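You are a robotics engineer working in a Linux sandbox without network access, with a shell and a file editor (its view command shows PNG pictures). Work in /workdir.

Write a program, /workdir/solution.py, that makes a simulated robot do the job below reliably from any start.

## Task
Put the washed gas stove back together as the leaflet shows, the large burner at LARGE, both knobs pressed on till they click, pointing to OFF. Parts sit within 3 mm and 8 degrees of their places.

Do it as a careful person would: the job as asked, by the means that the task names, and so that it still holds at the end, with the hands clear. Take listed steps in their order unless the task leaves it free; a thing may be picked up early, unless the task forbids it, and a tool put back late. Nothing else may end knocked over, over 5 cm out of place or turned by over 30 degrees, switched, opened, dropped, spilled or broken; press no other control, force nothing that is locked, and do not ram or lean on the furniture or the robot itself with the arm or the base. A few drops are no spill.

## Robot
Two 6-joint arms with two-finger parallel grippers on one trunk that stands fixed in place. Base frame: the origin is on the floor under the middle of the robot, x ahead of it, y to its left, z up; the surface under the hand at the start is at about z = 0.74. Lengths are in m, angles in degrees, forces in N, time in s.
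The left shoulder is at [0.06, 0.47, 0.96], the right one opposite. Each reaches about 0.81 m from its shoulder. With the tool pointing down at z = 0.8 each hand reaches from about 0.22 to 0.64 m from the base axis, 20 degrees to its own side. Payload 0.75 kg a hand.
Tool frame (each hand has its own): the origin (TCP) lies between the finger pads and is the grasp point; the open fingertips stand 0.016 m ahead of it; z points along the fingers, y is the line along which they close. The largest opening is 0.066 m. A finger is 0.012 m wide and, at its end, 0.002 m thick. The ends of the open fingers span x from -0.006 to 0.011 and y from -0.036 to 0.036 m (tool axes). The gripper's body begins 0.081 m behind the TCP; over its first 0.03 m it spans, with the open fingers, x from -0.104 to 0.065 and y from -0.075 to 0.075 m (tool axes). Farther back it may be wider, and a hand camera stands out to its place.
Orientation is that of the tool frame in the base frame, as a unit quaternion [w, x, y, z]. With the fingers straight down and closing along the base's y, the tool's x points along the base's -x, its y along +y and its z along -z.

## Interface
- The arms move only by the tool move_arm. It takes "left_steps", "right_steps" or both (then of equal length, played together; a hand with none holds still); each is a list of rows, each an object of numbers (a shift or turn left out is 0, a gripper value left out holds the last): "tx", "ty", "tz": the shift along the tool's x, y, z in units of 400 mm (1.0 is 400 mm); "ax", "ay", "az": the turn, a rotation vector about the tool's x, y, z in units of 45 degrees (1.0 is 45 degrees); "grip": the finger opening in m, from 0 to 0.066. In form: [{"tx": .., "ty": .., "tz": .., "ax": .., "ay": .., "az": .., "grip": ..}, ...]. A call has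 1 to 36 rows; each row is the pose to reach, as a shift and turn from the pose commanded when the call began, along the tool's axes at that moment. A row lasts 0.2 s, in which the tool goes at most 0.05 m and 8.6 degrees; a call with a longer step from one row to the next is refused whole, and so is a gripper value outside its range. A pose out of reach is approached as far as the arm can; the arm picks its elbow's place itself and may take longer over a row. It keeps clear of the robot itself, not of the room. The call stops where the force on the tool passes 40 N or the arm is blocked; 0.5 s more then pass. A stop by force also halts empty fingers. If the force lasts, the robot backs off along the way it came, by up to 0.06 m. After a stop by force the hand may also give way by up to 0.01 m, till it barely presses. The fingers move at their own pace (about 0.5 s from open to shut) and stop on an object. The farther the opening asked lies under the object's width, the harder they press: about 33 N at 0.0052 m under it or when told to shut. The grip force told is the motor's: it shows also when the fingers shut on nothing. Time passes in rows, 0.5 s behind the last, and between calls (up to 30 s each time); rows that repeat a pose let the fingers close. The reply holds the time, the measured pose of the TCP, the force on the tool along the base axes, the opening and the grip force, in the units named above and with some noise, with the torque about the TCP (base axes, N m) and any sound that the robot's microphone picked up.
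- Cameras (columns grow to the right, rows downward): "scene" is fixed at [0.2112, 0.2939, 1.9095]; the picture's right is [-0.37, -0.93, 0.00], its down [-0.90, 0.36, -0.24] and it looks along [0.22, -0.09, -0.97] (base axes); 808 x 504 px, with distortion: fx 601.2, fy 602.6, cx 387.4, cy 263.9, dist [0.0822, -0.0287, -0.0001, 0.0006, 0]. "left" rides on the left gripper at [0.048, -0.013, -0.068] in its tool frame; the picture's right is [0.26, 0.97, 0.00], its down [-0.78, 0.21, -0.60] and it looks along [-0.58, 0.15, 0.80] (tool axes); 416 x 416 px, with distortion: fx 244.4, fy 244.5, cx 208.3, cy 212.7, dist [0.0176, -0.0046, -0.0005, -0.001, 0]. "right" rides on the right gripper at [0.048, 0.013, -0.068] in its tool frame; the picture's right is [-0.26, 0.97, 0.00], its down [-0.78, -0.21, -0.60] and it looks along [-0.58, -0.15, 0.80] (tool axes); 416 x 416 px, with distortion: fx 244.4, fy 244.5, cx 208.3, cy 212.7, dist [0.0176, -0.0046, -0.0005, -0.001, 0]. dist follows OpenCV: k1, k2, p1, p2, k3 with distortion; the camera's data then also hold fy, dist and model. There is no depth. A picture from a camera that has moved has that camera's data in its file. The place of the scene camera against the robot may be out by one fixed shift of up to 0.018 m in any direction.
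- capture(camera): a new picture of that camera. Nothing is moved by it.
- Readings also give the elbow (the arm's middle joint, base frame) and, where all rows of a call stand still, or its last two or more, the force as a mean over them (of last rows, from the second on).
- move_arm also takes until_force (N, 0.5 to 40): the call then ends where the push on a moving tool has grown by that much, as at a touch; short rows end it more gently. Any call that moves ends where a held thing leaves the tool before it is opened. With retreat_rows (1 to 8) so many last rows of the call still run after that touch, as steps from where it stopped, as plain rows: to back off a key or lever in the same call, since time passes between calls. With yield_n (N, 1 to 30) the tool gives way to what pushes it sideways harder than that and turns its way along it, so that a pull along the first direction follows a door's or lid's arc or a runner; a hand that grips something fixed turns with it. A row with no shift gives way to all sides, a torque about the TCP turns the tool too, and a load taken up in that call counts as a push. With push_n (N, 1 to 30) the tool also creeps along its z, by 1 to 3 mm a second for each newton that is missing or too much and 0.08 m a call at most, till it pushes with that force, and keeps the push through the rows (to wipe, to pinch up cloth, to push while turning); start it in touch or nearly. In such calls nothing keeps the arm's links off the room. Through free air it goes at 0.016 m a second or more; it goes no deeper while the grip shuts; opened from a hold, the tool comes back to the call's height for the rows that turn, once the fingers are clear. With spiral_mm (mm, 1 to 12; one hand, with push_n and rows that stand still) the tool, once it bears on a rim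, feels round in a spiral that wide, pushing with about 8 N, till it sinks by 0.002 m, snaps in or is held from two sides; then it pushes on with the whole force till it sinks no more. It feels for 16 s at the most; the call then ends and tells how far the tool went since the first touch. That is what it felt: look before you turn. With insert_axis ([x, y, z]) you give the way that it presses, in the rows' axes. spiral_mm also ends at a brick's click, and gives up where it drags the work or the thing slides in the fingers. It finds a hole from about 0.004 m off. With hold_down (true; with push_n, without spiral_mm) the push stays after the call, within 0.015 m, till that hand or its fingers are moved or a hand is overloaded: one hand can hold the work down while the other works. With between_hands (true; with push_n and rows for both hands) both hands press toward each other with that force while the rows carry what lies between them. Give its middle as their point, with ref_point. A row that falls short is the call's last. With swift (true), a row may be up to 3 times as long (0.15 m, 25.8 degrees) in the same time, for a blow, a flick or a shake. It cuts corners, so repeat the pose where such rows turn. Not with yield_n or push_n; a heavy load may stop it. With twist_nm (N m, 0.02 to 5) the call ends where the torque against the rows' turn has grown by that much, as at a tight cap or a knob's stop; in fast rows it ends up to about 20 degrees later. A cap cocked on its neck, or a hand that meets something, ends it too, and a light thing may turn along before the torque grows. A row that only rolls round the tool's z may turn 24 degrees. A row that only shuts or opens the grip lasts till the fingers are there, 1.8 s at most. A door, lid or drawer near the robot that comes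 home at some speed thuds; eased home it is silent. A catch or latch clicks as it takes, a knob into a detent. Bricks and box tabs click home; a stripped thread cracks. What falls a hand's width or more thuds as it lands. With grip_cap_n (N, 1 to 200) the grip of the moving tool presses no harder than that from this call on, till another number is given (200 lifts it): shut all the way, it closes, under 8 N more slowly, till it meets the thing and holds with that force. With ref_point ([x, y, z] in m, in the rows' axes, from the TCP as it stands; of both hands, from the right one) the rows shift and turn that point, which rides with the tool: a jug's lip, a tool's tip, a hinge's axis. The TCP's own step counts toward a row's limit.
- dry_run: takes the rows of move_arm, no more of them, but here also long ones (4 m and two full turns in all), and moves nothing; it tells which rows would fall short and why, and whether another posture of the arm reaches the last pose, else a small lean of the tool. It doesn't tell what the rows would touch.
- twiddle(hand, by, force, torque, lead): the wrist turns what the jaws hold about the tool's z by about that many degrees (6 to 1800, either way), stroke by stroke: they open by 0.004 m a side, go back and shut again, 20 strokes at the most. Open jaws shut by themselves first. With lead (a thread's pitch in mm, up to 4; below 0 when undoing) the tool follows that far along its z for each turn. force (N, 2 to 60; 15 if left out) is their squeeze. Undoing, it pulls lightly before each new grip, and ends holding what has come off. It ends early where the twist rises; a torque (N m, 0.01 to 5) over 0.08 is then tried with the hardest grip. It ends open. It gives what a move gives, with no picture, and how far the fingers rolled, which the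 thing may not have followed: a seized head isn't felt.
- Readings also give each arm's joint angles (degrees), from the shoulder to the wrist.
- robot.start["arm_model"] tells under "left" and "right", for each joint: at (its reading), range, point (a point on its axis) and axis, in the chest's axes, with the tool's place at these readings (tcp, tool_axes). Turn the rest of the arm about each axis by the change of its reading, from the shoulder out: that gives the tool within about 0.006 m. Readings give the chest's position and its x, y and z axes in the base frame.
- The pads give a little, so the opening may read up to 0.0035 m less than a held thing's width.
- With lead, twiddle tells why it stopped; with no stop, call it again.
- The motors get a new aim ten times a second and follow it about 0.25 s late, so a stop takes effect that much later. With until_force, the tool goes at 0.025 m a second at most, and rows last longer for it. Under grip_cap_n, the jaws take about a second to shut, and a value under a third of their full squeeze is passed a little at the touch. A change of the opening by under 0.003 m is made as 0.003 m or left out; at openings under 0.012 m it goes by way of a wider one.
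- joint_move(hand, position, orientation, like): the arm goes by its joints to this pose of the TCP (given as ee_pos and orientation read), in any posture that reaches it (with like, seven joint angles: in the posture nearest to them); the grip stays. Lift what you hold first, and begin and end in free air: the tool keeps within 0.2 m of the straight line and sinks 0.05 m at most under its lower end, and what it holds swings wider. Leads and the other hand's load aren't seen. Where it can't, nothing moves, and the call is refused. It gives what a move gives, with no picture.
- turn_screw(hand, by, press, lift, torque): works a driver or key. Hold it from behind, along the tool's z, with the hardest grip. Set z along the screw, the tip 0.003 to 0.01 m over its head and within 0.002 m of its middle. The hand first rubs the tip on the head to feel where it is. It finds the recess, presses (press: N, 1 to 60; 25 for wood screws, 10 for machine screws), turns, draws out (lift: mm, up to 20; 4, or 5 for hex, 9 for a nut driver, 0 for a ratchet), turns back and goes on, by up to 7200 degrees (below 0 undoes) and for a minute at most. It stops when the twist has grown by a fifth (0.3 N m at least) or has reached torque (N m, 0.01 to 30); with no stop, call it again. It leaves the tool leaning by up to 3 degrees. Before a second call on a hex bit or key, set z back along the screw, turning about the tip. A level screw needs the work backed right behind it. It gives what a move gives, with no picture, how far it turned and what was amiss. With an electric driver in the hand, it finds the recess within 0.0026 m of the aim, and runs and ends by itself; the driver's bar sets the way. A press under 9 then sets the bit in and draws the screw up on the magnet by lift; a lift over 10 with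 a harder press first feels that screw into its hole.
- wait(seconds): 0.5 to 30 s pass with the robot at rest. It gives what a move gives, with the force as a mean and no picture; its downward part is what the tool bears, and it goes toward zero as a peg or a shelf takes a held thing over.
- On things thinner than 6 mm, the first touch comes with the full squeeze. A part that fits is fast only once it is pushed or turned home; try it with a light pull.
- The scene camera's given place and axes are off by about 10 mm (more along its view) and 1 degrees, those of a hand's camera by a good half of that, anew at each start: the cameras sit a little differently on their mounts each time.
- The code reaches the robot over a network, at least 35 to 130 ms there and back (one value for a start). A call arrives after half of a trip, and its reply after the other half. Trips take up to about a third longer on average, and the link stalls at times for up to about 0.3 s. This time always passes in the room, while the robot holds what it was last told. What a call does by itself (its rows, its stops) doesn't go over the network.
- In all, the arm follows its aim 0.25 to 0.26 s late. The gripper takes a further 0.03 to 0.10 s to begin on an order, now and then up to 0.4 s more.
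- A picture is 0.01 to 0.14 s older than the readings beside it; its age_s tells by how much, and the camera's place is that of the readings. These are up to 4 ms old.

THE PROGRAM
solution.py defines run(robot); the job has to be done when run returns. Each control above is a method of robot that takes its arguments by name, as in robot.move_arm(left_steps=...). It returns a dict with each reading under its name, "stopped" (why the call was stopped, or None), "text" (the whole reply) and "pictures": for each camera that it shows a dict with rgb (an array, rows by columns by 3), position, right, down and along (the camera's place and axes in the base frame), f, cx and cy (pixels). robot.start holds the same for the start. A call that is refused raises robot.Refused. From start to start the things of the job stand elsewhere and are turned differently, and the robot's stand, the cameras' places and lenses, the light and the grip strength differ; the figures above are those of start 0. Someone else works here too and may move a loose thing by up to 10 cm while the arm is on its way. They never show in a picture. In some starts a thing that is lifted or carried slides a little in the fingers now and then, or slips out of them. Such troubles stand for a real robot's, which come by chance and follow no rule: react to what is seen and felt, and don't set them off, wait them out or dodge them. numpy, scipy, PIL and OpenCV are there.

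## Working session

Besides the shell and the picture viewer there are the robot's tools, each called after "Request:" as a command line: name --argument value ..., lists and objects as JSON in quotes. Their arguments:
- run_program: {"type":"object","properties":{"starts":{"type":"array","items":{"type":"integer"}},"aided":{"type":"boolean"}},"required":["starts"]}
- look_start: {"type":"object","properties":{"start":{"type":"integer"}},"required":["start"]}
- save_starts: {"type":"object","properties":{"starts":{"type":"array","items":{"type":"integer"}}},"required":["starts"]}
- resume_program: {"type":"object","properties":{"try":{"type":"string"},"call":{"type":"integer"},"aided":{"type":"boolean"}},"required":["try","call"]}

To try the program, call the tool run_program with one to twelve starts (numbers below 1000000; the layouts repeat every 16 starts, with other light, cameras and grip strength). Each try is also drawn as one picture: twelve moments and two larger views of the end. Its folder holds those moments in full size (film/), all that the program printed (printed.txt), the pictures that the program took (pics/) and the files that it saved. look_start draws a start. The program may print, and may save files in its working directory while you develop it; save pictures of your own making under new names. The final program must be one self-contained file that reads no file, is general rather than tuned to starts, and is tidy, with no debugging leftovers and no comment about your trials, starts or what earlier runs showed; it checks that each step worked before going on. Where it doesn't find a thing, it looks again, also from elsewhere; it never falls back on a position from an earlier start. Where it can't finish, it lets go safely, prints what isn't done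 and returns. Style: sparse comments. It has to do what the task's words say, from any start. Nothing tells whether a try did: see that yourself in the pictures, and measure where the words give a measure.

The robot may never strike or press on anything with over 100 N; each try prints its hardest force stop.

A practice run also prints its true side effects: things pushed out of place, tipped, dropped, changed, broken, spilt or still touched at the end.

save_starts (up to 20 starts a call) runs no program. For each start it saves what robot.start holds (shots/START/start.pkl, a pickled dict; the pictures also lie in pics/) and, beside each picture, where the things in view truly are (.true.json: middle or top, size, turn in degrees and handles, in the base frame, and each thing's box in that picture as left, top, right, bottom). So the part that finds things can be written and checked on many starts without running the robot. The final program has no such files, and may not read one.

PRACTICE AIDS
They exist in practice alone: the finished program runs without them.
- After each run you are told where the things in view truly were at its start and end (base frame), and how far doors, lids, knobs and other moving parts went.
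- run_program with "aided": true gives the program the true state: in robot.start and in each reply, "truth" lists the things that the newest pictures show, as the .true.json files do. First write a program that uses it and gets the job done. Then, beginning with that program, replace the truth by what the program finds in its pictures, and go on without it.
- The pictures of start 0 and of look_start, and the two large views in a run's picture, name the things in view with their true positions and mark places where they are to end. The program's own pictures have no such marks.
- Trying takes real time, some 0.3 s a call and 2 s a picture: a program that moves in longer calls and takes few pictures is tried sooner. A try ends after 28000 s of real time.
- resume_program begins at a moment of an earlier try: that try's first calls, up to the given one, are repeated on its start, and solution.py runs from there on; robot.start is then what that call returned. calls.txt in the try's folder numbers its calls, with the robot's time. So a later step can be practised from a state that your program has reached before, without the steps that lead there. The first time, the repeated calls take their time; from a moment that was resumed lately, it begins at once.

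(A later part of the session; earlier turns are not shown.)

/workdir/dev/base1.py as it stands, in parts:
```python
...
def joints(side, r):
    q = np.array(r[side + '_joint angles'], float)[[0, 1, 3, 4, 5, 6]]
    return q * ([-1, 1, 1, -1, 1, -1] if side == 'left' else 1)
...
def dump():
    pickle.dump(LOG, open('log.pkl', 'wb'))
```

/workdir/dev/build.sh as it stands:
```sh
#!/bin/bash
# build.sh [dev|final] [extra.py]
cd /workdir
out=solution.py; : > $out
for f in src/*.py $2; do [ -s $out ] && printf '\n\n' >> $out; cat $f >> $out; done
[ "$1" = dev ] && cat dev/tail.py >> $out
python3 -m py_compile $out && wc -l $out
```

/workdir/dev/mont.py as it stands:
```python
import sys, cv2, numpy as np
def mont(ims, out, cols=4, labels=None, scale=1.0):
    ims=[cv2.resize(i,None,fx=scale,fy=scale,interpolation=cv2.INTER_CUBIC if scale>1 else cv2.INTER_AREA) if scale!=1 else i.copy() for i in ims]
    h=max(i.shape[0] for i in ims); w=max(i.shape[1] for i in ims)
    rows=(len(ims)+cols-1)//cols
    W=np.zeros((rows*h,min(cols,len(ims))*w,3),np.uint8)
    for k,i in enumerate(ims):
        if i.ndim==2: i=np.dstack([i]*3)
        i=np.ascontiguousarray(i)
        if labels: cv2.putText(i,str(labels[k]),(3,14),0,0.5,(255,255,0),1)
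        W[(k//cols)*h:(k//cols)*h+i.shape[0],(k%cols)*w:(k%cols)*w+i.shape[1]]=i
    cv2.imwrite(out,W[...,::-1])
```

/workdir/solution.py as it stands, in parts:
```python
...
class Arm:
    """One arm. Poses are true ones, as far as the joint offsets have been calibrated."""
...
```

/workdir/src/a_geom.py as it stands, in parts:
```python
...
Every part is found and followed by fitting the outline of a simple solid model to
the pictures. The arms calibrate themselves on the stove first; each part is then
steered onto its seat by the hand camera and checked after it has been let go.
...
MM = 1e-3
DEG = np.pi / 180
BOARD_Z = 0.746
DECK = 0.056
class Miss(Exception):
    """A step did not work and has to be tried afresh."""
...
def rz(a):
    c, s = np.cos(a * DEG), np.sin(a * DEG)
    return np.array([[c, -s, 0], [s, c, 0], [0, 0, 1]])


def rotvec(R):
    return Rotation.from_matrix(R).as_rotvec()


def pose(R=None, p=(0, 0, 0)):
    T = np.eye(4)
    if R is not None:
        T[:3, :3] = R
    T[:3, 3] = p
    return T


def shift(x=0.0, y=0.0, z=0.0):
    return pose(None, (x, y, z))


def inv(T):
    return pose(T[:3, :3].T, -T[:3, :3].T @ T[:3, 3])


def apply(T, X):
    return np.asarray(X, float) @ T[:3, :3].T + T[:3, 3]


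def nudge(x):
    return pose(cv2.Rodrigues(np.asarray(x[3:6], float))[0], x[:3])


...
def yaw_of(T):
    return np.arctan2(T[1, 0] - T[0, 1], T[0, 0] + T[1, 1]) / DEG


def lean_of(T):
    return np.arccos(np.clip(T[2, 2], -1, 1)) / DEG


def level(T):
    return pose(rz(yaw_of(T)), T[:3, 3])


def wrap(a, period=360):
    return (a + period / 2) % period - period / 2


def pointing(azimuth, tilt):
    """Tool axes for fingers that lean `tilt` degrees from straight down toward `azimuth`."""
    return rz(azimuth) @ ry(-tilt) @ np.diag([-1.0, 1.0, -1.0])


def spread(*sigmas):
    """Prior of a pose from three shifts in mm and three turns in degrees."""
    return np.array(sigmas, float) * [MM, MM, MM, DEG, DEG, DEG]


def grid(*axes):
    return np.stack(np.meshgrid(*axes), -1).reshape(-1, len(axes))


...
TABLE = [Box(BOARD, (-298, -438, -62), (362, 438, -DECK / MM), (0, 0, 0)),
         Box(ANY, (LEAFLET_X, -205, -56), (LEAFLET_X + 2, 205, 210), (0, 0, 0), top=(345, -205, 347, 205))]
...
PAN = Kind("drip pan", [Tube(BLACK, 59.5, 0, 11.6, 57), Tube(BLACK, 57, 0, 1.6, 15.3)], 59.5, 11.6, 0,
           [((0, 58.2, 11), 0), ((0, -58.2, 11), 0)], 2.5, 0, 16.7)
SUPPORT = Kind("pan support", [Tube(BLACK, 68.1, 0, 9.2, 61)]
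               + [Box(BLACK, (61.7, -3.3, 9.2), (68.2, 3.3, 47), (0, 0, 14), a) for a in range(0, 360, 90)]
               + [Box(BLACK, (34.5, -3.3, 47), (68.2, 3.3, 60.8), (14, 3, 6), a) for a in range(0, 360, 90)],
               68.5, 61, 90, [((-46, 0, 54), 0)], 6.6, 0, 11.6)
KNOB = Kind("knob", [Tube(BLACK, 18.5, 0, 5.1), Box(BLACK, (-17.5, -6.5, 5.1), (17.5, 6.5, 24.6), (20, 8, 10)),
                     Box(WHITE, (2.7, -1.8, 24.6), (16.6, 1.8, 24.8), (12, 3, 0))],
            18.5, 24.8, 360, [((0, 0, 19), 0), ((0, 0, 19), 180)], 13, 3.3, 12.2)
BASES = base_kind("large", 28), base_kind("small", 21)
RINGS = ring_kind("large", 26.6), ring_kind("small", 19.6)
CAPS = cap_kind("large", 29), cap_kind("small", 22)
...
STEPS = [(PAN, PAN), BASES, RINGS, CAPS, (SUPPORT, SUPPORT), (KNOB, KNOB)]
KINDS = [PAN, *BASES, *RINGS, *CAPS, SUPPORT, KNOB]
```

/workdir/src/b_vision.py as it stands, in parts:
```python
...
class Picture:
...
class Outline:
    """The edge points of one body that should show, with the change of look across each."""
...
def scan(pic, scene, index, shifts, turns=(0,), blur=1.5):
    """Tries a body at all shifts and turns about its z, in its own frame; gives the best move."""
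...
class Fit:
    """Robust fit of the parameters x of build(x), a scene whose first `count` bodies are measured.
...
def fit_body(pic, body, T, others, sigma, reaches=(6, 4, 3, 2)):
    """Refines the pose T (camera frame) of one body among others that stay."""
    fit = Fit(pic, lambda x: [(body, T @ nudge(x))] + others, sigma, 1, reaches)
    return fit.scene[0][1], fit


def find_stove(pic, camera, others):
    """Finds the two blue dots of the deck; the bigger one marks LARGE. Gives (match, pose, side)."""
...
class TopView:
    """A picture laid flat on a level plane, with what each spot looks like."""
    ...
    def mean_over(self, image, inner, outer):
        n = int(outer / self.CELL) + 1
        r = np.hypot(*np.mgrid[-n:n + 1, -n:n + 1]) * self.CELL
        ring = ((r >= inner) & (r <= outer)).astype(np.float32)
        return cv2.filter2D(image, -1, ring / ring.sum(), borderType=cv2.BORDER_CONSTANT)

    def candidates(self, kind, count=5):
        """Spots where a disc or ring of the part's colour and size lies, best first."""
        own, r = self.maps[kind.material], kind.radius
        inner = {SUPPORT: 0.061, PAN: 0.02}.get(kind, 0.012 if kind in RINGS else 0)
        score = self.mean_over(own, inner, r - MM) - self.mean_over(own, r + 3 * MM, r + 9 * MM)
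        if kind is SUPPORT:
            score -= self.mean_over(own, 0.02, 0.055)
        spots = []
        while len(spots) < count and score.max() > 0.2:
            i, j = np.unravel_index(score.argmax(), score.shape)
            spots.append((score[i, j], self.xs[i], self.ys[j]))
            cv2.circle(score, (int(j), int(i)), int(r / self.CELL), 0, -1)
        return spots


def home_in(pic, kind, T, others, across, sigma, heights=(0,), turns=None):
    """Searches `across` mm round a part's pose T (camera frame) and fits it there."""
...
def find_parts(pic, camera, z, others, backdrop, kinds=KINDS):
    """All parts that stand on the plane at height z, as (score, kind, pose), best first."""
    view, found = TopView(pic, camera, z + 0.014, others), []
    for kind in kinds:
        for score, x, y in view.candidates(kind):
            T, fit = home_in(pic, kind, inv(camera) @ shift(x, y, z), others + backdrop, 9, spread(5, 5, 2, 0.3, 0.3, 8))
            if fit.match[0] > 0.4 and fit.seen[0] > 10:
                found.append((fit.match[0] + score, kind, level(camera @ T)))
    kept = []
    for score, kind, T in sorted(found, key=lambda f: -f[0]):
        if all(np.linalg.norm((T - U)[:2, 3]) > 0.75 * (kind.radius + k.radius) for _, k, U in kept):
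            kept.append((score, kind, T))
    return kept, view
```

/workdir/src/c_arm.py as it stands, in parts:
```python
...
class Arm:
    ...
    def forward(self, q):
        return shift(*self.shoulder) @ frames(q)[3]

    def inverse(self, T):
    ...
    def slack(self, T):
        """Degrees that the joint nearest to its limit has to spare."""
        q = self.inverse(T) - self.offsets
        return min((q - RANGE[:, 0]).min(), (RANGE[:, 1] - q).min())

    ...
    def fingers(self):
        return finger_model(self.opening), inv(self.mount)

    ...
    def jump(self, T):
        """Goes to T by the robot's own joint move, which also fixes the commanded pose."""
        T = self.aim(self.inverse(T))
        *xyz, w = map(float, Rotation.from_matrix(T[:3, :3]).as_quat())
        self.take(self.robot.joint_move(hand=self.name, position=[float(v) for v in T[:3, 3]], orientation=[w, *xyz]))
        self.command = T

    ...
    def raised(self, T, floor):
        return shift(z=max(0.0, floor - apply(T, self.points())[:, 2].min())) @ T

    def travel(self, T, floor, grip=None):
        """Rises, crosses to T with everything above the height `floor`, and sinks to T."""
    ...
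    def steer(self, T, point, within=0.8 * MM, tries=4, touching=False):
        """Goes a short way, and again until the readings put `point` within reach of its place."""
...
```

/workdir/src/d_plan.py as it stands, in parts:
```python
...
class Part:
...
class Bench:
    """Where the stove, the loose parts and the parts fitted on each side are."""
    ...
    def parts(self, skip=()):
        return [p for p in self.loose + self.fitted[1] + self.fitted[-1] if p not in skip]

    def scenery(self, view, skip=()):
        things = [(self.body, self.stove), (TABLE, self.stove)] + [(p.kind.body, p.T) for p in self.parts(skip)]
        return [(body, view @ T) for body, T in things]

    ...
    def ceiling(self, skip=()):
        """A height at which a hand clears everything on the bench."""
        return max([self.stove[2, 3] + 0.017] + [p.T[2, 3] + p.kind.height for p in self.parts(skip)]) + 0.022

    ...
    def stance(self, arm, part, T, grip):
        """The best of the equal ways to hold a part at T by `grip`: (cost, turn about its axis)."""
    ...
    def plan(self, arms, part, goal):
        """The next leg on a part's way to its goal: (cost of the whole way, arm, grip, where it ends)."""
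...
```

```bash
cd /workdir && cat > src/e_job.py <<'EOF'
# ---------------------------------------------------------------- the job

# Views of the stove for calibration: turn from the straight way, tilt, distance.
VIEWS = ((0, 8, 0.31), (-28, 0, 0.26), (28, 4, 0.27), (0, 26, 0.31), (10, -8, 0.21), (-14, 16, 0.23))


def twist(T):
    return np.r_[T[:3, 3], rotvec(T[:3, :3])]


class Job:
    def __init__(self, robot):
        self.robot, self.arms = robot, [Arm(robot, "left"), Arm(robot, "right")]
        self.bench = self.eye = None
        self.views, self.out = [], None

    # ------------------------------------------------------------ getting ready

    @staticmethod
    def rest_pose(arm):
        return pose(pointing(50 * arm.side, 0), arm.shoulder + [0.16, 0.19 * arm.side, 0.05])

    def park(self):
        if self.out:
            self.out.travel(self.rest_pose(self.out), self.bench.ceiling() + 0.02)
            self.out = None

    def use(self, arm):
        if self.out is not arm:
            self.park()
        self.out = arm

    def scene_picture(self):
        return Picture(self.robot.capture(camera="scene")["pictures"]["scene"])

    def find_fingers(self, arm):
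        """Corrects the hand camera's place on the hand by the fingers that it sees."""
        pic = arm.look()[0]
        body, T = arm.fingers()
        steps = np.arange(-14, 14.1, 1.4) * MM
        T = T @ scan(pic, [(body, T)], 0, grid(steps, steps, steps), blur=2.5)
        T, fit = fit_body(pic, body, T, [], spread(10, 10, 10, 0.3, 0.3, 0.3), (10, 6, 4, 3))
        if fit.match[0] > 0.5:
            arm.mount = inv(T)

    def start_up(self):
        for arm in self.arms:
            arm.jump(self.rest_pose(arm))
            arm.grip(0.066)
        pic = self.scene_picture()
        match, stove, large = find_stove(pic, pic.T, [])
        if match < 0.3:
            raise Miss("the stove was not found")
        self.bench = Bench(level(stove), large)
        self.bench.stove[2, 3] = BOARD_Z + DECK
        self.first_guess = self.bench.stove.copy()
        for arm in self.arms:
            self.calibrate(arm)
        self.park()
        self.eye = self.bench.stove @ inv(stove) @ pic.T

    def calibrate(self, arm):
        """Looks at the stove from several postures and finds the offsets of the arm's joints."""
        self.use(arm)
        for turn, tilt, distance in VIEWS:
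            target = apply(self.bench.stove, [-0.03, 0.06 * arm.side, 0])
            way = target - arm.shoulder
            T = pose(pointing(np.arctan2(way[1], way[0]) / DEG + turn, tilt))
            T[:3, 3] = target - apply(T @ arm.mount, [0, 0, distance])
            T[2, 3] = max(T[2, 3], 0.91)
            for _ in range(30):
                if arm.slack(T) < 8 and arm.inverse(T)[2] < 60:
                    T[:2, 3] -= 0.01 * way[:2] / np.linalg.norm(way[:2])
            if arm.slack(T) < 5:
                continue
            arm.travel(T, 0.89)
            if not any(a is arm for a, *_ in self.views):
                self.find_fingers(arm)
            pic, camera = arm.look()
            scene = self.bench.scenery(inv(camera)) + [arm.fingers()]
            body, T = scene[0]
            steps = np.arange(-54, 55, 3) * MM
            T = T @ scan(pic, scene, 0, grid(steps, steps, [0]), np.arange(-6, 7, 2), 3.0)
            fit = Fit(pic, lambda x: [(body, T @ nudge(x)), (TABLE, T @ nudge(x)), arm.fingers()],
                      spread(20, 20, 20, 4, 4, 4), 1, (14, 10, 6, 4, 3, 2))
            if fit.match[0] > 0.5 and fit.seen[0] > 100:
                self.views.append((arm, arm.inverse(arm.read), fit.scene[0][1], fit.cov))
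                self.solve_offsets()
        if sum(a is arm for a, *_ in self.views) < 2:
            raise Miss("the %s hand could not make out the stove" % arm.name)

    def solve_offsets(self):
        play = np.diag(spread(1, 1, 1, 0.3, 0.3, 0.3) ** 2)
        weights = [np.linalg.cholesky(np.linalg.inv(cov + play)).T for *_, cov in self.views]
        prior = np.r_[np.full(12, 2.5), 0.02, 0.02, 1.0]

        def stove_at(x):
            return self.first_guess @ pose(rz(x[14]), (x[12], x[13], 0))

        def misfit(u):
            x = u * prior
            out = [u]
            for (arm, q, T, _), W in zip(self.views, weights):
                camera = arm.forward(q + x[:12].reshape(2, 6)[self.arms.index(arm)]) @ arm.mount
                out.append(W @ twist(inv(camera @ T) @ stove_at(x)))
            return np.concatenate(out)

        x = least_squares(misfit, np.zeros(15), loss="soft_l1", f_scale=2).x * prior
        self.arms[0].offsets, self.arms[1].offsets = x[:6], x[6:12]
        self.bench.stove = stove_at(x)

    def survey(self):
        """Finds the loose parts in a new picture of the scene camera."""
        self.park()
        bench, pic = self.bench, self.scene_picture()
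        bench.loose = []
        scene = bench.scenery(inv(self.eye))
        found = find_parts(pic, self.eye, BOARD_Z, scene[:1] + scene[2:], scene[1:2])
        for kind in KINDS:
            wanted = sum(step.count(kind) for step in STEPS) - sum(p.kind is kind for p in bench.parts())
            bench.loose += [Part(kind, T) for _, k, T in found if k is kind][:wanted]

    # ------------------------------------------------------------ taking a part

    def sight(self, arm, part, across):
        """Measures a lying part with the hand camera."""
        pic, camera = arm.look()
        others = self.bench.scenery(inv(camera), [part]) + [arm.fingers()]
        turns = np.arange(-20, 21, 10) if part.kind.period and across > 8 else (0,)
        T, fit = home_in(pic, part.kind, inv(camera) @ part.T, others, across, spread(4, 4, 3, 0.7, 0.7, 6), turns=turns)
        if fit.match[0] < 0.5:
            raise Miss("the %s is not where it was" % part.kind.name)
        return level(camera @ T)

    def pick(self, arm, part, grip):
        bench, kind = self.bench, part.kind
        self.use(arm)
        grip = pose(rz(bench.stance(arm, part, part.T, grip)[1])) @ grip
        floor = bench.ceiling()
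        arm.travel(arm.raised(shift(z=0.05) @ part.T @ grip, BOARD_Z + 0.075), floor, kind.opening)
        part.T = self.sight(arm, part, 18)
        arm.steer(shift(z=0.022) @ part.T @ grip, PAD, 1.5 * MM, 2)
        for look in range(4):
            part.T = self.sight(arm, part, 5)
            off = apply(arm.pose, PAD) - apply(part.T @ grip, PAD)
            if np.linalg.norm(off) < 1.8 * MM:
                break
            arm.steer(part.T @ grip, PAD)
        else:
            raise Miss("the fingers did not get round the " + kind.name)
        arm.grip(0.0)
        arm.held, arm.hold = part, inv(arm.pose) @ part.T
        if not -4.5 * MM < arm.opening - kind.width < 3 * MM:
            raise Miss("the fingers did not close on the " + kind.name)
        arm.steer(shift(z=0.03) @ arm.pose, PAD, 3 * MM, 1)
        self.check_hold(arm)

    def check_hold(self, arm):
        """Measures how the part sits in the fingers."""
        pic, camera = arm.look()
        part = arm.held
        others = self.bench.scenery(inv(camera), [part]) + [arm.fingers()]
        T, fit = home_in(pic, part.kind, inv(arm.mount) @ arm.hold, others, 4.5, spread(3, 3, 3, 4, 4, 4),
                         (-3, -1.5, 0, 1.5), (0,))
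        if fit.match[0] < 0.45:
            raise Miss("the %s is not in the fingers" % part.kind.name)
        arm.hold = arm.mount @ T

    # ------------------------------------------------------------ fitting a part

    def watch(self, arm, part, side, error, search=False):
        """Fits stove, fitted parts and `part` to a new picture.

        `error` is the move that takes the bench to where this arm last saw it. Gives the new one
        and the part's pose on the bench.
        """
        bench, (pic, camera) = self.bench, arm.look()
        stack = [p for p in bench.fitted[side] if p is not part and (p.kind is KNOB) == (part.kind is KNOB)]
        centre = bench.seat(part.kind, side)
        view = inv(camera) @ error
        if search:
            steps = np.arange(-8, 8.1, 1) * MM
            move = scan(pic, bench.scenery(view, [part]) + [arm.fingers()], 0, grid(steps, steps, [-0.002, 0, 0.002]))
            view = view @ bench.stove @ move @ inv(bench.stove)
        own = inv(arm.mount) @ arm.hold if arm.held else view @ part.T

        def moved(x):
            return view @ centre @ nudge(x[:6]) @ inv(centre)

        def build(x):
            V = moved(x)
            below = [(p.kind.body, V @ shift(*x[12 + 2 * k:14 + 2 * k]) @ p.T) for k, p in enumerate(stack)]
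            rest = bench.scenery(V, stack + [part])
            return [(part.kind.body, own @ nudge(x[6:12])), rest[0]] + below + rest[1:] + [arm.fingers()]

        sigma = np.r_[spread(2, 2, 2, 0.5, 0.5, 0.5), spread(2, 2, 2, 2, 2, 3 if part.kind.period else 1e-6),
                      np.full(2 * len(stack), 0.6 * MM)]
        fit = Fit(pic, build, sigma, 2 + len(stack), (7, 5, 3, 2))
        if fit.match[0] < 0.4:
            raise Miss("the %s is not where it should be" % part.kind.name)
        for k, p in enumerate(stack):
            p.T = shift(*fit.x[12 + 2 * k:14 + 2 * k]) @ p.T
        if arm.held:
            arm.hold = arm.mount @ fit.scene[0][1]
        return camera @ moved(fit.x), inv(moved(fit.x)) @ fit.scene[0][1]

    def guide(self, kind, side):
        """The seat of a part, centred on the fitted part that guides it."""
        seat = self.bench.seat(kind, side)
        for p in self.bench.fitted[side]:
            if kind in RINGS and p.kind in BASES or kind in CAPS and p.kind in RINGS or (kind, p.kind) == (SUPPORT, PAN):
                seat[:2, 3] = p.T[:2, 3]
        return seat

    def fit_part(self, arm, part, side):
        bench, kind = self.bench, part.kind
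        seat = self.guide(kind, side)
        turn = pose(rz(bench.stance(arm, part, seat, inv(arm.hold))[1]))
        arm.travel(shift(z=kind.entry + 0.02) @ seat @ turn @ inv(arm.hold), bench.ceiling([part]))
        self.check_hold(arm)
        error = np.eye(4)
        for look in range(12):
            error, T = self.watch(arm, part, side, error, look == 0)
            seat = self.guide(kind, side) @ turn
            off = (inv(seat) @ T)[:3, 3]
            miss, height = np.hypot(*off[:2]), off[2]
            if height < 1.2 * MM and miss < 3 * MM:
                break
            entered = height < kind.entry - 2 * MM and miss < 3 * MM
            if entered or height < kind.entry + 7 * MM and miss < 0.9 * MM:
                arm.steer(error @ shift(z=-1.5 * MM) @ seat @ inv(arm.hold), arm.hold[:3, 3], tries=1, touching=True)
            else:
                arm.steer(error @ shift(z=kind.entry + 3.5 * MM) @ seat @ inv(arm.hold), arm.hold[:3, 3], 0.5 * MM, 5)
        else:
            raise Miss("the %s does not go down onto its seat" % kind.name)
        if kind is KNOB:
            self.press(arm)
        part.T = T
        self.let_go(arm)
        T = self.watch(arm, part, side, error)[1]
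        off = inv(bench.seat(kind, side)) @ T
        part.T = level(T)
        if np.hypot(*off[:2, 3]) > 3 * MM or abs(off[2, 3]) > 2.5 * MM or lean_of(off) > 5:
            raise Miss("the %s does not sit right" % kind.name)
        part.T[2, 3] = seat[2, 3]
        bench.loose.remove(part)
        bench.fitted[side].append(part)

    def press(self, arm):
        pass

    def let_go(self, arm):
        kind = arm.held.kind
        arm.grip(kind.opening)
        arm.held = None
        arm.steer(shift(z=0.025) @ arm.pose, PAD, 3 * MM, 1, touching=True)

    def put_down(self, arm, part, spot):
        turn = pose(rz(self.bench.stance(arm, part, spot, inv(arm.hold))[1]))
        T = spot @ turn @ inv(arm.hold)
        arm.travel(shift(z=0.012) @ T, self.bench.ceiling([part]))
        arm.steer(shift(z=-0.003) @ T, arm.hold[:3, 3], tries=1, touching=True)
        part.T = spot @ turn
        self.let_go(arm)

    def do_step(self, kind, side):
        bench = self.bench
        for _ in range(4):
            part = max((p for p in bench.loose if p.kind is kind), key=lambda p: p.T[1, 3] * side)
            goal = bench.seat(kind, side)
            _, arm, grip, end = bench.plan(self.arms, part, goal)
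            try:
                self.pick(arm, part, grip)
            except Miss as miss:
                print(miss)
                if arm.held:
                    raise
                self.survey()
                continue
            if end is goal:
                return self.fit_part(arm, part, side)
            self.put_down(arm, part, end)


def run(robot):
    job = Job(robot)
    job.start_up()
    job.survey()
    for kinds in STEPS:
        for kind, side in zip(kinds, (job.bench.large, -job.bench.large)):
            try:
                job.do_step(kind, side)
            except Miss as miss:
                print(miss)
                return
    job.park()
EOF
python3 - <<'EOF'
s=open('/workdir/src/b_vision.py').read()
s=s.replace("""        if kind is SUPPORT:
            score -= self.mean_over(own, 0.02, 0.055)
""","""        if kind is SUPPORT:
            score -= self.mean_over(own, 0.02, 0.055)
        score *= np.clip(0.4 + self.mean_over(self.board, r + 3 * MM, r + 15 * MM), 0, 1)
""")
s=s.replace("    return kept, view\n","    return kept\n")
s=s.replace("view, found = TopView(pic, camera, z + 0.014, others), []","view, found = TopView(pic, camera, z + 0.014, others + [(TABLE[1:], T) for _, T in backdrop]), []")
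open('/workdir/src/b_vision.py','w').write(s)
EOF
cat > dev/tail.py <<'EOF'


# ================= development wrapper =================
import pickle as _pk, traceback as _tb, time as _time
_LOG, _FITS, _J = [], [], []
np.set_printoptions(suppress=True, linewidth=200, precision=1)


class _Rec:
    def __init__(s, robot):
        s._r, s.start, s.Refused = robot, robot.start, robot.Refused
        _LOG.append(('start', {}, robot.start))

    def __getattr__(s, name):
        def call(**kw):
            r = getattr(s._r, name)(**kw)
            _LOG.append((name, kw, r))
            if name != 'capture':
                extra = [l for l in r['text'].split('\n') if l and not l.startswith(('left_', 'right_', 'chest', 'clock', 'left joints', 'right joints', 'stops so', 'truth'))]
                if extra or r['stopped']: _p('   !!', r['stopped'], extra)
            return r
        return call


def _p(*a):
    print('%3d' % (len(_LOG) - 1), *a)


def _wrap(cls, name, after=None, before=None):
    f = getattr(cls, name)
    def g(*a, **k):
        if before: before(*a, **k)
        try:
            r = f(*a, **k)
        except Miss as e:
            if name in ('sight', 'watch', 'check_hold'): _p('  MISS', name, e, _m())
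            raise
        if after: after(r, *a, **k)
        return r
    setattr(cls, name, g)


def _m():
    f = _FITS[-1]
    return 'm ' + ' '.join('%.2f/%d' % ms for ms in zip(f.match, f.seen))


def _six(T):
    return '%s %s' % (T[:3, 3] * 1e3, rotvec(T[:3, :3]) / DEG)


def _fit_after(r, f, pic, *a, **k):
    f.pic, f.call = pic, len(_LOG) - 1
    _FITS.append(f)


def _watch(r, j, arm, part, side, *a, **k):
    o = inv(j.guide(part.kind, side)) @ r[1]; c = j.bench.seat(part.kind, side)
    _p('  watch' if arm.held else '  CHECK', o[:3, 3] * 1e3, 'lean %.1f' % lean_of(o), 'yaw %.1f' % wrap(yaw_of(o), part.kind.period) if part.kind.period else '', 'err', _six(inv(c) @ r[0] @ c), _m(), 'F', arm.reply[arm.name + '_contact_force'])


_wrap(Fit, '__init__', _fit_after)
_wrap(Job, 'find_fingers', lambda r, j, arm: _p('fingers', _six(inv(arm.mount) @ arm.given_mount), _m()))
_wrap(Job, 'solve_offsets', lambda r, j: _p(' view', j.views[-1][0].offsets, _m(), _six(inv(j.views[-1][0].forward(j.views[-1][1] + j.views[-1][0].offsets) @ j.views[-1][0].mount @ j.views[-1][2]) @ j.bench.stove)))
_wrap(Job, 'start_up', lambda r, j: (_J.append(j), _p('stove', _six(j.bench.stove), [a.give.T.round(2).tolist() for a in j.arms])))
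_wrap(Job, 'survey', lambda r, j, *a: _p('survey', [(p.kind.name, *(p.T[:2, 3] * 1e3).round().astype(int).tolist()) for p in j.bench.loose]))
_wrap(Job, 'pick', None, lambda j, arm, part, grip: _p('PICK', part.kind.name, arm.name, 'tilt %.0f' % (180 - lean_of(grip)), 't=%.0f' % arm.reply['clock']))
_wrap(Job, 'sight', lambda r, j, arm, part, *a, **k: _p('  sight', (inv(part.T) @ r)[:3, 3] * 1e3, 'z %.1f' % ((r[2, 3] - BOARD_Z) * 1e3), 'pad', apply(inv(r) @ arm.pose, PAD) * 1e3, _m()))
_wrap(Job, 'check_hold', lambda r, j, arm, *a: _p('  hold pad', apply(inv(arm.hold), PAD) * 1e3, 'lean %.1f' % lean_of(arm.pose @ arm.hold), 'w %.1f' % (arm.opening * 1e3), _m()))
_wrap(Job, 'watch', _watch)
_wrap(Job, 'put_down', lambda r, j, arm, part, spot: _p('PUT', spot[:3, 3] * 1e3))
_run = run


def run(robot):
    t0 = _time.process_time()
    try:
        _run(_Rec(robot))
    except Exception:
        print(_tb.format_exc())
    finally:
        print('cpu %.0f s, pictures %d' % (_time.process_time() - t0, sum(l[0] == 'capture' for l in _LOG)))
        if not getattr(robot, 'offline', False):
            _pk.dump(_LOG, open('log.pkl', 'wb'))
            last = {f.call: f for f in _FITS}
            for call, f in last.items():
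                cv2.imwrite('fit%03d.jpg' % call, _draw(f)[..., ::-1], [1, 88])


def _draw(f, k=2):
    im = cv2.resize((255 * (f.pic.rgb / 255.) ** 0.7).astype(np.uint8), None, fx=k, fy=k, interpolation=cv2.INTER_CUBIC)
    for i in range(len(f.match)):
        o = Outline(f.pic, f.scene, i)
        for u, v in (o.uv + 0.5) * k - 0.5:
            cv2.circle(im, (int(round(u * 8)), int(round(v * 8))), 6, [(0, 255, 0), (255, 0, 255), (0, 255, 255), (255, 255, 0)][i % 4], -1, cv2.LINE_AA, 3)
    return im[::-1, ::-1] if im.shape[0] == im.shape[1] else im
EOF
cat > dev/show.py <<'EOF'
"""show.py RUN call[,call...] [cols] [scale] [crop x0,y0,x1,y1] -> tmp/a.png"""
import sys,glob,cv2; sys.path.insert(0,'/workdir/dev')
from mont import mont
run=glob.glob('/workdir/runs/%03d_*'%int(sys.argv[1]))[0]; calls=[int(c) for c in sys.argv[2].split(',')]
ims=[cv2.imread(f'{run}/fit{c:03d}.jpg')[...,::-1] for c in calls]
if len(sys.argv)>5:
    x0,y0,x1,y1=map(int,sys.argv[5].split(',')); ims=[i[y0:y1,x0:x1] for i in ims]
mont(ims,'/workdir/tmp/a.png',int(sys.argv[3]) if len(sys.argv)>3 else 2,calls,float(sys.argv[4]) if len(sys.argv)>4 else 1.0)
EOF
dev/build.sh dev
```

```text
1236 solution.py
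```

Request:
run_program --starts '[8]' --aided true

```text
start 8: the program ran to its end; ended at 427 s after 187 calls; force stops 0; side effects: stove ring large is still touched; picture: runs/009_start8/film.png
truly, at the start (base frame, m): table-top gas stove middle [0.565, 0.134, 0.782], turned -90.0 degrees; drip pan middle [0.389, 0.474, 0.752], turned -126.0 degrees; large burner base middle [0.39, 0.227, 0.761], turned 99.0 degrees; large flame ring middle [0.309, 0.211, 0.752], turned -91.0 degrees; large burner cap middle [0.326, 0.339, 0.754], turned -90.0 degrees; pan support middle [0.597, 0.493, 0.776], turned 139.0 degrees; drip pan middle [0.388, -0.213, 0.752], turned 126.0 degrees; small burner base middle [0.394, -0.001, 0.761], turned -30.0 degrees; small flame ring middle [0.386, 0.1, 0.752], turned 93.0 degrees; small burner cap middle [0.287, 0.118, 0.754], turned 134.0 degrees; pan support middle [0.619, -0.233, 0.776], turned 117.0 degrees; stove knob middle [0.297, 0.272, 0.758], turned -88.0 degrees; stove knob middle [0.312, -0.027, 0.758], turned -126.0 degrees
truly, at the end (base frame, m): table-top gas stove middle [0.566, 0.134, 0.782], turned -90.0 degrees; drip pan middle [0.389, 0.474, 0.752], turned -126.0 degrees; large burner base middle [0.589, 0.234, 0.817], turned 69.0 degrees; large flame ring middle [0.59, 0.234, 0.833], turned 176.0 degrees; large burner cap middle [0.326, 0.339, 0.754], turned -90.0 degrees; pan support middle [0.597, 0.493, 0.776], turned 139.0 degrees; drip pan middle [0.388, -0.213, 0.752], turned 126.0 degrees; small burner base middle [0.588, 0.035, 0.817], turned -60.0 degrees; small flame ring middle [0.386, 0.1, 0.752], turned 93.0 degrees; small burner cap middle [0.287, 0.118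, 0.754], turned 134.0 degrees; pan support middle [0.619, -0.233, 0.776], turned 117.0 degrees; stove knob middle [0.297, 0.272, 0.758], turned -88.0 degrees; stove knob middle [0.312, -0.027, 0.758], turned -126.0 degrees; blue work board middle [0.59, 0.134, 0.743], turned -90.0 degrees; leaflet middle [0.814, 0.134, 0.879], turned -90.0 degrees
truly, parts that move: brown carton right bottom flap turns from 90 (shut) to 0 (open) degrees: -0 at the start, -0 to -0 on the way, -0 at the end
] m 0.92/65 0.65/16 F [-2.2, 3.1, -0.9]
138   watch [-0.2 -0.5  3.9] lean 0.8  err [0.2 2.2 1.9] [0.3 0.2 0.4] m 0.92/65 0.68/15 F [-1.8, 2.8, -0.6]
140   watch [ 0.2 -0.3  2. ] lean 0.7  err [0.2 2.1 2. ] [0.3 0.2 0.3] m 0.93/64 0.69/15 F [-0.2, -0.6, 0.1]
142   watch [ 0.  -0.8  2.2] lean 0.8  err [0.3 2.1 2. ] [0.3 0.2 0.4] m 0.92/65 0.67/15 F [2.0, -1.7, -0.3]
144   watch [ 0.1 -0.6  0.9] lean 0.8  err [0.2 2.  2.2] [0.3 0.2 0.4] m 0.93/64 0.75/14 F [2.3, -0.8, -1.5]
147   CHECK [-1.3 -0.   0.8] lean 1.3  err [0.3 2.2 2. ] [0.3 0.3 0.4] m 0.95/55 0.88/23 F [1.8, -0.3, -0.6]
147 PICK large flame ring left tilt 18 t=372
150   sight [-0.3 -2.5  6.3] z 6.3 pad [ 0.3  4.6 76.3] m 0.65/130
152   sight [ 0.1 -0.4 -1.2] z 5.1 pad [-0.   2.4 33.4] m 0.67/135
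157   sight [ 0.3 -0.7 -0.8] z 4.3 pad [ 1.   0.3 10.8] m 0.55/135
160   hold pad [-0.4 -0.6 11.9] lean 2.6 w 51.5 m 0.77/125
163   hold pad [-0.2 -0.4 12.1] lean 1.0 w 51.8 m 0.75/129
164   watch [-4.2 -2.2 26.3] lean 1.0  err [ 3.2  2.  -2. ] [-0.   0.1 -0.1] m 0.74/129 0.84/16 0.25/1 F [-0.6, 0.3, -1.2]
166   watch [-0.2  0.6  9.4] lean 2.5  err [ 2.7  1.2 -1.3] [ 0.1  0.1 -0.2] m 0.63/126 0.79/11 0.72/14 F [0.5, -0.2, -0.7]
168   watch [-1.7 -0.3  2.1] lean 1.2  err [ 3.6  1.2 -1. ] [ 0.   0.2 -0.3] m 0.71/109 0.79/11 0.78/50 F [-3.7, 0.6, 3.3]
170   watch [-1.6 -0.2  2.1] lean 1.2  err [ 3.5  1.3 -1. ] [-0.   0.3 -0.3] m 0.73/107 0.71/11 0.89/46 F [-2.2, 1.7, 0.3]
172   watch [-1.3 -0.2  1.8] lean 1.0  err [ 3.6  1.2 -0.9] [-0.1  0.4 -0.2] m 0.68/107 0.77/10 0.83/46 F [-4.9, 2.2, 2.3]
174   watch [-1.4 -0.2  1.9] lean 0.8  err [ 3.3  1.6 -0.9] [-0.   0.5 -0.1] m 0.68/108 0.75/11 0.79/46 F [-3.4, 1.8, 2.0]
176   watch [-1.2 -0.3  1.7] lean 1.0  err [ 3.5  1.4 -0.8] [-0.1  0.5 -0.2] m 0.71/107 0.79/11 0.87/44 F [-4.8, 1.7, 5.3]
178   watch [-1.1 -0.3  1.6] lean 1.0  err [ 3.5  1.5 -0.8] [-0.1  0.5 -0.2] m 0.70/107 0.79/11 0.82/43 F [-5.0, 2.3, 6.1]
180   watch [-1.2 -0.2  1.5] lean 1.0  err [ 3.2  1.3 -0.7] [-0.1  0.5 -0.2] m 0.69/107 0.77/10 0.85/43 F [-3.4, 1.3, 3.4]
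182   watch [-1.1 -0.2  1.5] lean 0.7  err [ 3.1  1.4 -0.8] [-0.1  0.5 -0.3] m 0.69/107 0.77/10 0.78/42 F [-3.4, 1.7, 3.1]
184   watch [-1.  -0.2  1.5] lean 0.6  err [ 3.5  1.5 -0.6] [-0.1  0.5 -0.3] m 0.71/107 0.76/11 0.69/39 F [-5.5, 1.8, 7.2]
186   watch [-1.  -0.2  1.4] lean 0.7  err [ 3.6  1.3 -0.6] [-0.   0.5 -0.3] m 0.73/107 0.79/11 0.82/38 F [-5.8, 2.4, 6.8]
the large flame ring does not go down onto its seat
cpu 62 s, pictures 79
```

```bash
cd /workdir && head -75 runs/009_start8/printed.txt | cut -c1-260
```

```text
  7 fingers [ 6.6 -1.8  8.9] [0.2 0.1 0.2] m 0.97/167
  8  view [-0.7  0.1 -0.3  0.2  0.8  1.6] m 0.95/175 [-0.   0.   0.1] [-0.   0.1 -0. ]
 10  view [-0.6 -0.  -0.1  0.2  0.7  1.8] m 0.80/248 [-0.   0.   0.1] [-0.  -0.1  0.1]
 12  view [-0.7  0.2 -0.5  0.4  0.9  1.4] m 0.85/213 [-0.1 -0.1 -0.9] [ 0.8 -0.   0.4]
 14  view [-0.9  0.1 -0.4  0.4  0.9  1.2] m 0.77/154 [-1.   0.3  0.5] [ 0.   0.6 -0.2]
 16  view [-1.1  0.2 -0.5  0.4  1.1  0.9] m 0.61/198 [-0.8 -0.4  0.3] [0.1 0.  0. ]
 18  view [-0.9  0.1 -0.4  0.4  0.9  1.2] m 0.89/231 [0.2 0.9 0.3] [-0.  -0.2  0.1]
 21 fingers [ -0.4  -1.9 -11.7] [ 0.1 -0.  -0.5] m 0.89/146
 22  view [-1.7 -0.9  1.9  3.7  1.  -4.7] m 0.84/282 [ 0.  -0.1 -0.1] [0.2 0.  0.1]
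 24  view [-1.8 -0.6  1.3  3.8  1.4 -4.8] m 0.88/193 [ 0.1 -0.5 -0. ] [0.  0.1 0. ]
 26  view [-1.8 -0.7  1.4  3.7  1.3 -4.7] m 0.76/366 [ 0.1  0.2 -0.5] [0.1 0.  0. ]
 28  view [-1.7 -0.   0.2  3.8  1.8 -4.5] m 0.75/221 [0.7 0.6 0. ] [0.4 0.1 0.2]
 30  view [-1.7  0.   0.1  3.8  1.9 -4.4] m 0.85/283 [ 0.  -0.6  0. ] [-0.1  0.1 -0. ]
 32  view [-1.6 -0.   0.2  3.8  1.9 -4.3] m 0.80/216 [-0.7 -0.2  0.7] [0.4 0.8 0.3]
 34 stove [555.9 135.  802. ] [ 0.   0.  -0.2] [[[0.03, -0.19, 0.12, 0.08, 0.02, -0.07], [0.34, 0.59, 0.55, -0.03, 0.15, 0.35]], [[0.01, -0.03, 0.05, 0.06, 0.07, -0.1], [0.34, 0.62, 0.35, 0.14, 0.13, 0.38]]]
 35 survey [('drip pan', 388, 477), ('drip pan', 385, -209), ('large burner base', 388, 230), ('small burner base', 393, 2), ('large flame ring', 308, 214), ('small flame ring', 384, 103), ('large burner cap', 324, 341), ('small burner cap', 285, 119), ('pan s
 35 PICK drip pan left tilt 18 t=44
 37   MISS sight the drip pan is not where it was m 0.39/141
the drip pan is not where it was
 39 survey [('drip pan', 388, 477), ('drip pan', 385, -209), ('large burner base', 388, 230), ('small burner base', 393, 2), ('large flame ring', 308, 214), ('small flame ring', 384, 103), ('large burner cap', 324, 341), ('small burner cap', 285, 119), ('pan s
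 39 PICK drip pan left tilt 18 t=105
 41   sight [-4.1  3.4 -0.9] z -1.3 pad [62.1 -1.6 81.7] m 0.52/94
 44   MISS sight the drip pan is not where it was m 0.41/87
the drip pan is not where it was
 47 survey [('drip pan', 388, 477), ('drip pan', 385, -209), ('large burner base', 388, 229), ('small burner base', 393, 2), ('large flame ring', 308, 214), ('small flame ring', 384, 103), ('large burner cap', 324, 341), ('small burner cap', 285, 119), ('pan s
 47 PICK drip pan left tilt 18 t=129
 49   MISS sight the drip pan is not where it was m 0.36/141
the drip pan is not where it was
 51 survey [('drip pan', 388, 477), ('drip pan', 385, -209), ('large burner base', 388, 230), ('small burner base', 393, 2), ('large flame ring', 308, 214), ('small flame ring', 384, 103), ('large burner cap', 324, 341), ('small burner cap', 285, 119), ('pan s
 51 PICK drip pan left tilt 18 t=148
 53   MISS sight the drip pan is not where it was m 0.44/110
the drip pan is not where it was
 55 survey [('drip pan', 388, 477), ('drip pan', 385, -209), ('large burner base', 388, 230), ('small burner base', 393, 2), ('large flame ring', 308, 214), ('small flame ring', 384, 103), ('large burner cap', 324, 341), ('small burner cap', 285, 119), ('pan s
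 55 PICK drip pan right tilt 40 t=86
 58   sight [-3.1  3.6 -2.7] z -3.2 pad [-36.  -46.5  85.7] m 0.92/59
 60   MISS sight the drip pan is not where it was m 0.40/80
the drip pan is not where it was
 63 survey [('drip pan', 388, 477), ('drip pan', 385, -209), ('large burner base', 388, 230), ('small burner base', 393, 2), ('large flame ring', 308, 214), ('small flame ring', 384, 103), ('large burner cap', 324, 341), ('small burner cap', 285, 119), ('pan s
 63 PICK drip pan right tilt 40 t=196
 66   sight [-3.1  3.4 -2.6] z -3.1 pad [-35.7 -46.3  85.4] m 0.93/60
 68   MISS sight the drip pan is not where it was m 0.45/124
the drip pan is not where it was
 71 survey [('drip pan', 388, 477), ('drip pan', 385, -209), ('large burner base', 388, 230), ('small burner base', 393, 2), ('large flame ring', 308, 214), ('small flame ring', 384, 103), ('large burner cap', 324, 341), ('small burner cap', 285, 119), ('pan s
 71 PICK drip pan right tilt 40 t=226
 74   sight [-3.1  3.8 -2.9] z -3.4 pad [-35.3 -45.9  85.7] m 0.93/60
 76   MISS sight the drip pan is not where it was m 0.40/81
the drip pan is not where it was
 79 survey [('drip pan', 388, 477), ('drip pan', 385, -209), ('large burner base', 388, 229), ('small burner base', 393, 2), ('large flame ring', 308, 214), ('small flame ring', 384, 103), ('large burner cap', 324, 341), ('small burner cap', 285, 119), ('pan s
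 79 PICK drip pan right tilt 40 t=256
 82   sight [-3.   3.7 -2.8] z -3.3 pad [-36.4 -46.3  86.6] m 0.92/59
 84   MISS sight the drip pan is not where it was m 0.41/81
the drip pan is not where it was
 87 survey [('drip pan', 388, 477), ('drip pan', 385, -209), ('large burner base', 388, 230), ('small burner base', 393, 2), ('large flame ring', 308, 214), ('small flame ring', 384, 103), ('large burner cap', 324, 341), ('small burner cap', 285, 119), ('pan s
 87 PICK large burner base left tilt 18 t=166
 89   sight [ 1.3 -1.6  3.1] z 3.2 pad [-1.   2.4 77.9] m 0.80/143
 91   sight [ 0.2 -0.6 -0.3] z 2.9 pad [ 0.4  0.5 43.1] m 0.77/152
 93   sight [ 0.7 -0.3 -0.3] z 2.6 pad [ 0.1 -0.1 20.7] m 0.61/155
 96   hold pad [-0.2  0.  21.2] lean 0.5 w 54.8 m 0.74/155
 98   hold pad [ 0.4  0.3 20.6] lean 0.7 w 54.8 m 0.91/85
 99   watch [-2.5 -1.  34.5] lean 0.7  err [ 0.5  0.6 -0.1] [-0.1  0.  -0.2] m 0.91/85 0.67/41 F [0.0, 0.1, 0.1]
103   watch [ 0.  -0.  18.3] lean 0.4  err [ 0.7  0.7 -0.1] [-0.1  0.1 -0.3] m 0.88/86 0.74/26 F [-0.9, -0.1, -0.4]
105   watch [ 1.6 -0.6  0.5] lean 0.7  err [ 0.7  0.6 -0.3] [-0.1  0.1 -0.3] m 0.91/75 0.62/5 F [-2.5, 1.4, 3.8]
108   CHECK [ 0.5 -0.5  1.7] lean 1.7  err [ 0.8  0.7 -0. ] [-0.1  0.1 -0.3] m 0.95/58 0.77/10 F [1.3, -1.0, -0.8]
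108 PICK small burner base left tilt 30 t=323
110   sight [-0.4 -2.6  4.6] z 4.7 pad [ 2.   1.9 78.9] m 0.69/140
113   sight [ 0.3 -0.2 -0.2] z 4.4 pad [-0.4 -1.5 43.3] m 0.59/146
116   sight [ 0.8  0.  -0.5] z 4.0 pad [-0.6  0.5 22. ] m 0.53/150
119   hold pad [ 0.   0.3 21.8] lean 0.5 w 40.3 m 0.65/142
121   hold pad [ 0.2  0.3 21.9] lean 0.7 w 40.3 m 0.92/80
122   watch [-2.2 -2.6 33.5] lean 0.6  err [0.  2.  1.9] [0.2 0.2 0.2] m 0.94/81 0.71/59 F [-2.2, 2.0, -1.4]
128   watch [-0.6 -0.1 16.4] lean 0.8  err [0.1 2.  1.9] [0.3 0.1 0.3] m 0.94/76 0.72/40 F [4.6, -3.2, -0.8]
130   watch [ 0.3 -1.4  3.5] lean 1.1  err [0.1 1.9 2.1] [0.3 0.1 0.3] m 0.93/65 0.71/15 F [1.3, 0.0, -0.1]
132   watch [ 0.3 -0.7  1.2] lean 0.9  err [0.  1.9 1.9] [0.3 0.2 0.3] m 0.93/65 0.79/15 F [2.8, -2.6, -0.6]
134   watch [-0.  -0.2  1.6] lean 1.1  err [0.1 2.  1.8] [0.3 0.1 0.3] m 0.92/65 0.68/15 F [1.6, 0.3, -2.3]
136   watch [ 0.2 -0.7  4.3] lean 1.0  err [0.2 2.1 1.9] [0.3 0.2 0.3] m 0.92/65 0.65/16 F [-2.2, 3.1, -0.9]
```

```bash
cd /workdir && python3 dev/show.py 9 37,41,44,58,60,157 3 0.75
```

```text
[ WARN:0@0.010] global loadsave.cpp:275 findDecoder imread_('/workdir/runs/009_start8/fit037.jpg'): can't open/read file: check file path/integrity
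Traceback (most recent call last):
  File "/workdir/dev/show.py", line 5, in <module>
    ims=[cv2.imread(f'{run}/fit{c:03d}.jpg')[...,::-1] for c in calls]
         ~~~~~~~~~~~~~~~~~~~~~~~~~~~~~~~~~~~^^^^^^^^^^
TypeError: 'NoneType' object is not subscriptable
```

View /workdir/tmp/a.png

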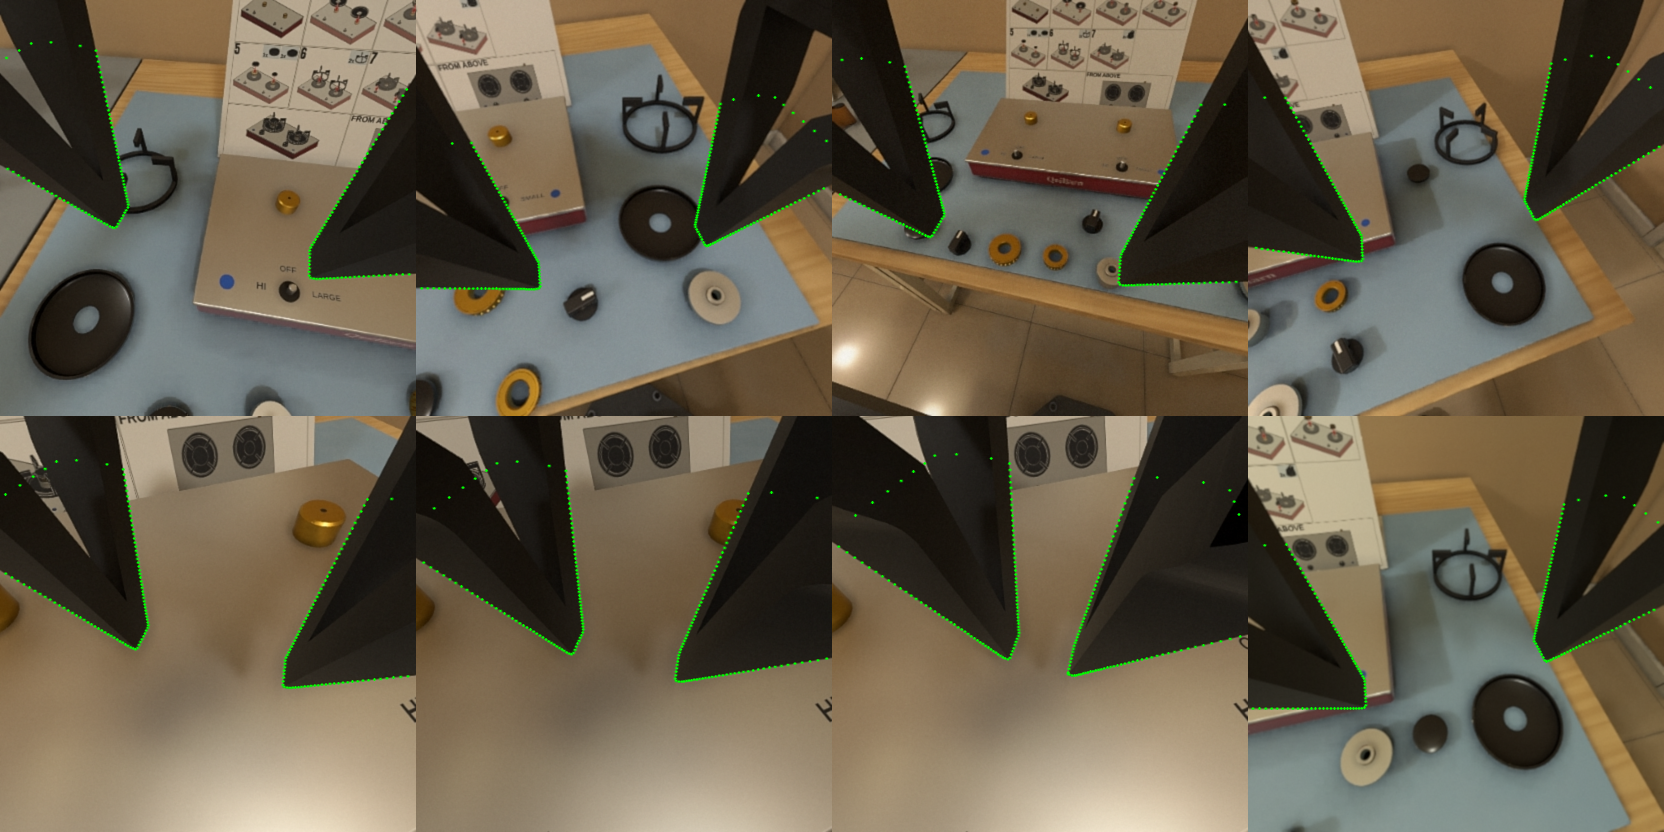

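```bash
cd /workdir && ls runs/009_start8 | tr '\n' ' '; du -sh runs/009_start8; tail -3 runs/009_start8/printed.txt | cut -c1-200
```

```text
calls.txt film film.png pics printed.txt solution.py 25M	runs/009_start8
186   watch [-1.  -0.2  1.4] lean 0.7  err [ 3.6  1.3 -0.6] [-0.   0.5 -0.3] m 0.73/107 0.79/11 0.82/38 F [-5.8, 2.4, 6.8]
the large flame ring does not go down onto its seat
cpu 62 s, pictures 79
```

```bash
cd /workdir && sed -i "s/if not getattr(robot, 'offline', False):/if 'OFFLINE' not in globals():/" dev/tail.py && ls runs/009_start8/pics | grep png | tr '\n' ' ' | cut -c1-900; sed -n 30,46p runs/009_start8/calls.txt | cut -c1-150; python3 - <<'EOF'
import sys,glob,cv2,numpy as np; sys.path.insert(0,'dev')
from mont import mont
F=sorted(glob.glob('runs/009_start8/pics/*.png'))
sel=[f for f in F if int(f.split('/')[-1][:3]) in (38,42,45,59,61,158,37,41,44,58,60,157) and 'scene' not in f]
print(sel)
mont([(255*(cv2.imread(f)[::-1,::-1,::-1]/255.)**0.7).astype(np.uint8) for f in sel[:6]],'tmp/a.png',3,[f[-14:] for f in sel],1.4)
EOF
```

```text
000_left.png 000_right.png 000_scene.png 006_scene.png 009_left.png 010_left.png 013_left.png 016_left.png 018_left.png 021_left.png 023_left.png 028_right.png 029_right.png 032_right.png 035_right.png 038_right.png 041_right.png 043_right.png 047_scene.png 050_left.png 053_scene.png 056_left.png 059_left.png 063_scene.png 066_left.png 069_scene.png 072_left.png 074_scene.png 078_right.png 080_right.png 084_scene.png 088_right.png 090_right.png 094_scene.png 098_right.png 100_right.png 104_scene.png 108_right.png 110_right.png 114_scene.png 116_left.png 118_left.png 121_left.png 124_left.png 126_left.png 127_left.png 131_left.png 134_left.png 137_left.png 139_left.png 142_left.png 146_left.png 149_left.png 151_left.png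 152_left.png 159_left.png 161_left.png 163_left.png 165_left.png 167_left.png 169_left.png 171_left.png 173_left.png 175_left.png 178_left.png 182_left.png 184_left.png 18
30 72.8 s capture
31 77.0 s move_arm
32 77.0 s capture
33 85.8 s move_arm
34 86.5 s move_arm
35 86.6 s capture
36 97.4 s move_arm
37 97.5 s capture
38 104.8 s move_arm
39 104.8 s capture
40 115.8 s move_arm
41 115.9 s capture
42 119.0 s move_arm
43 120.3 s move_arm
44 120.4 s capture
45 128.3 s move_arm
46 129.1 s move_arm
['runs/009_start8/pics/038_right.png', 'runs/009_start8/pics/041_right.png', 'runs/009_start8/pics/059_left.png']
```

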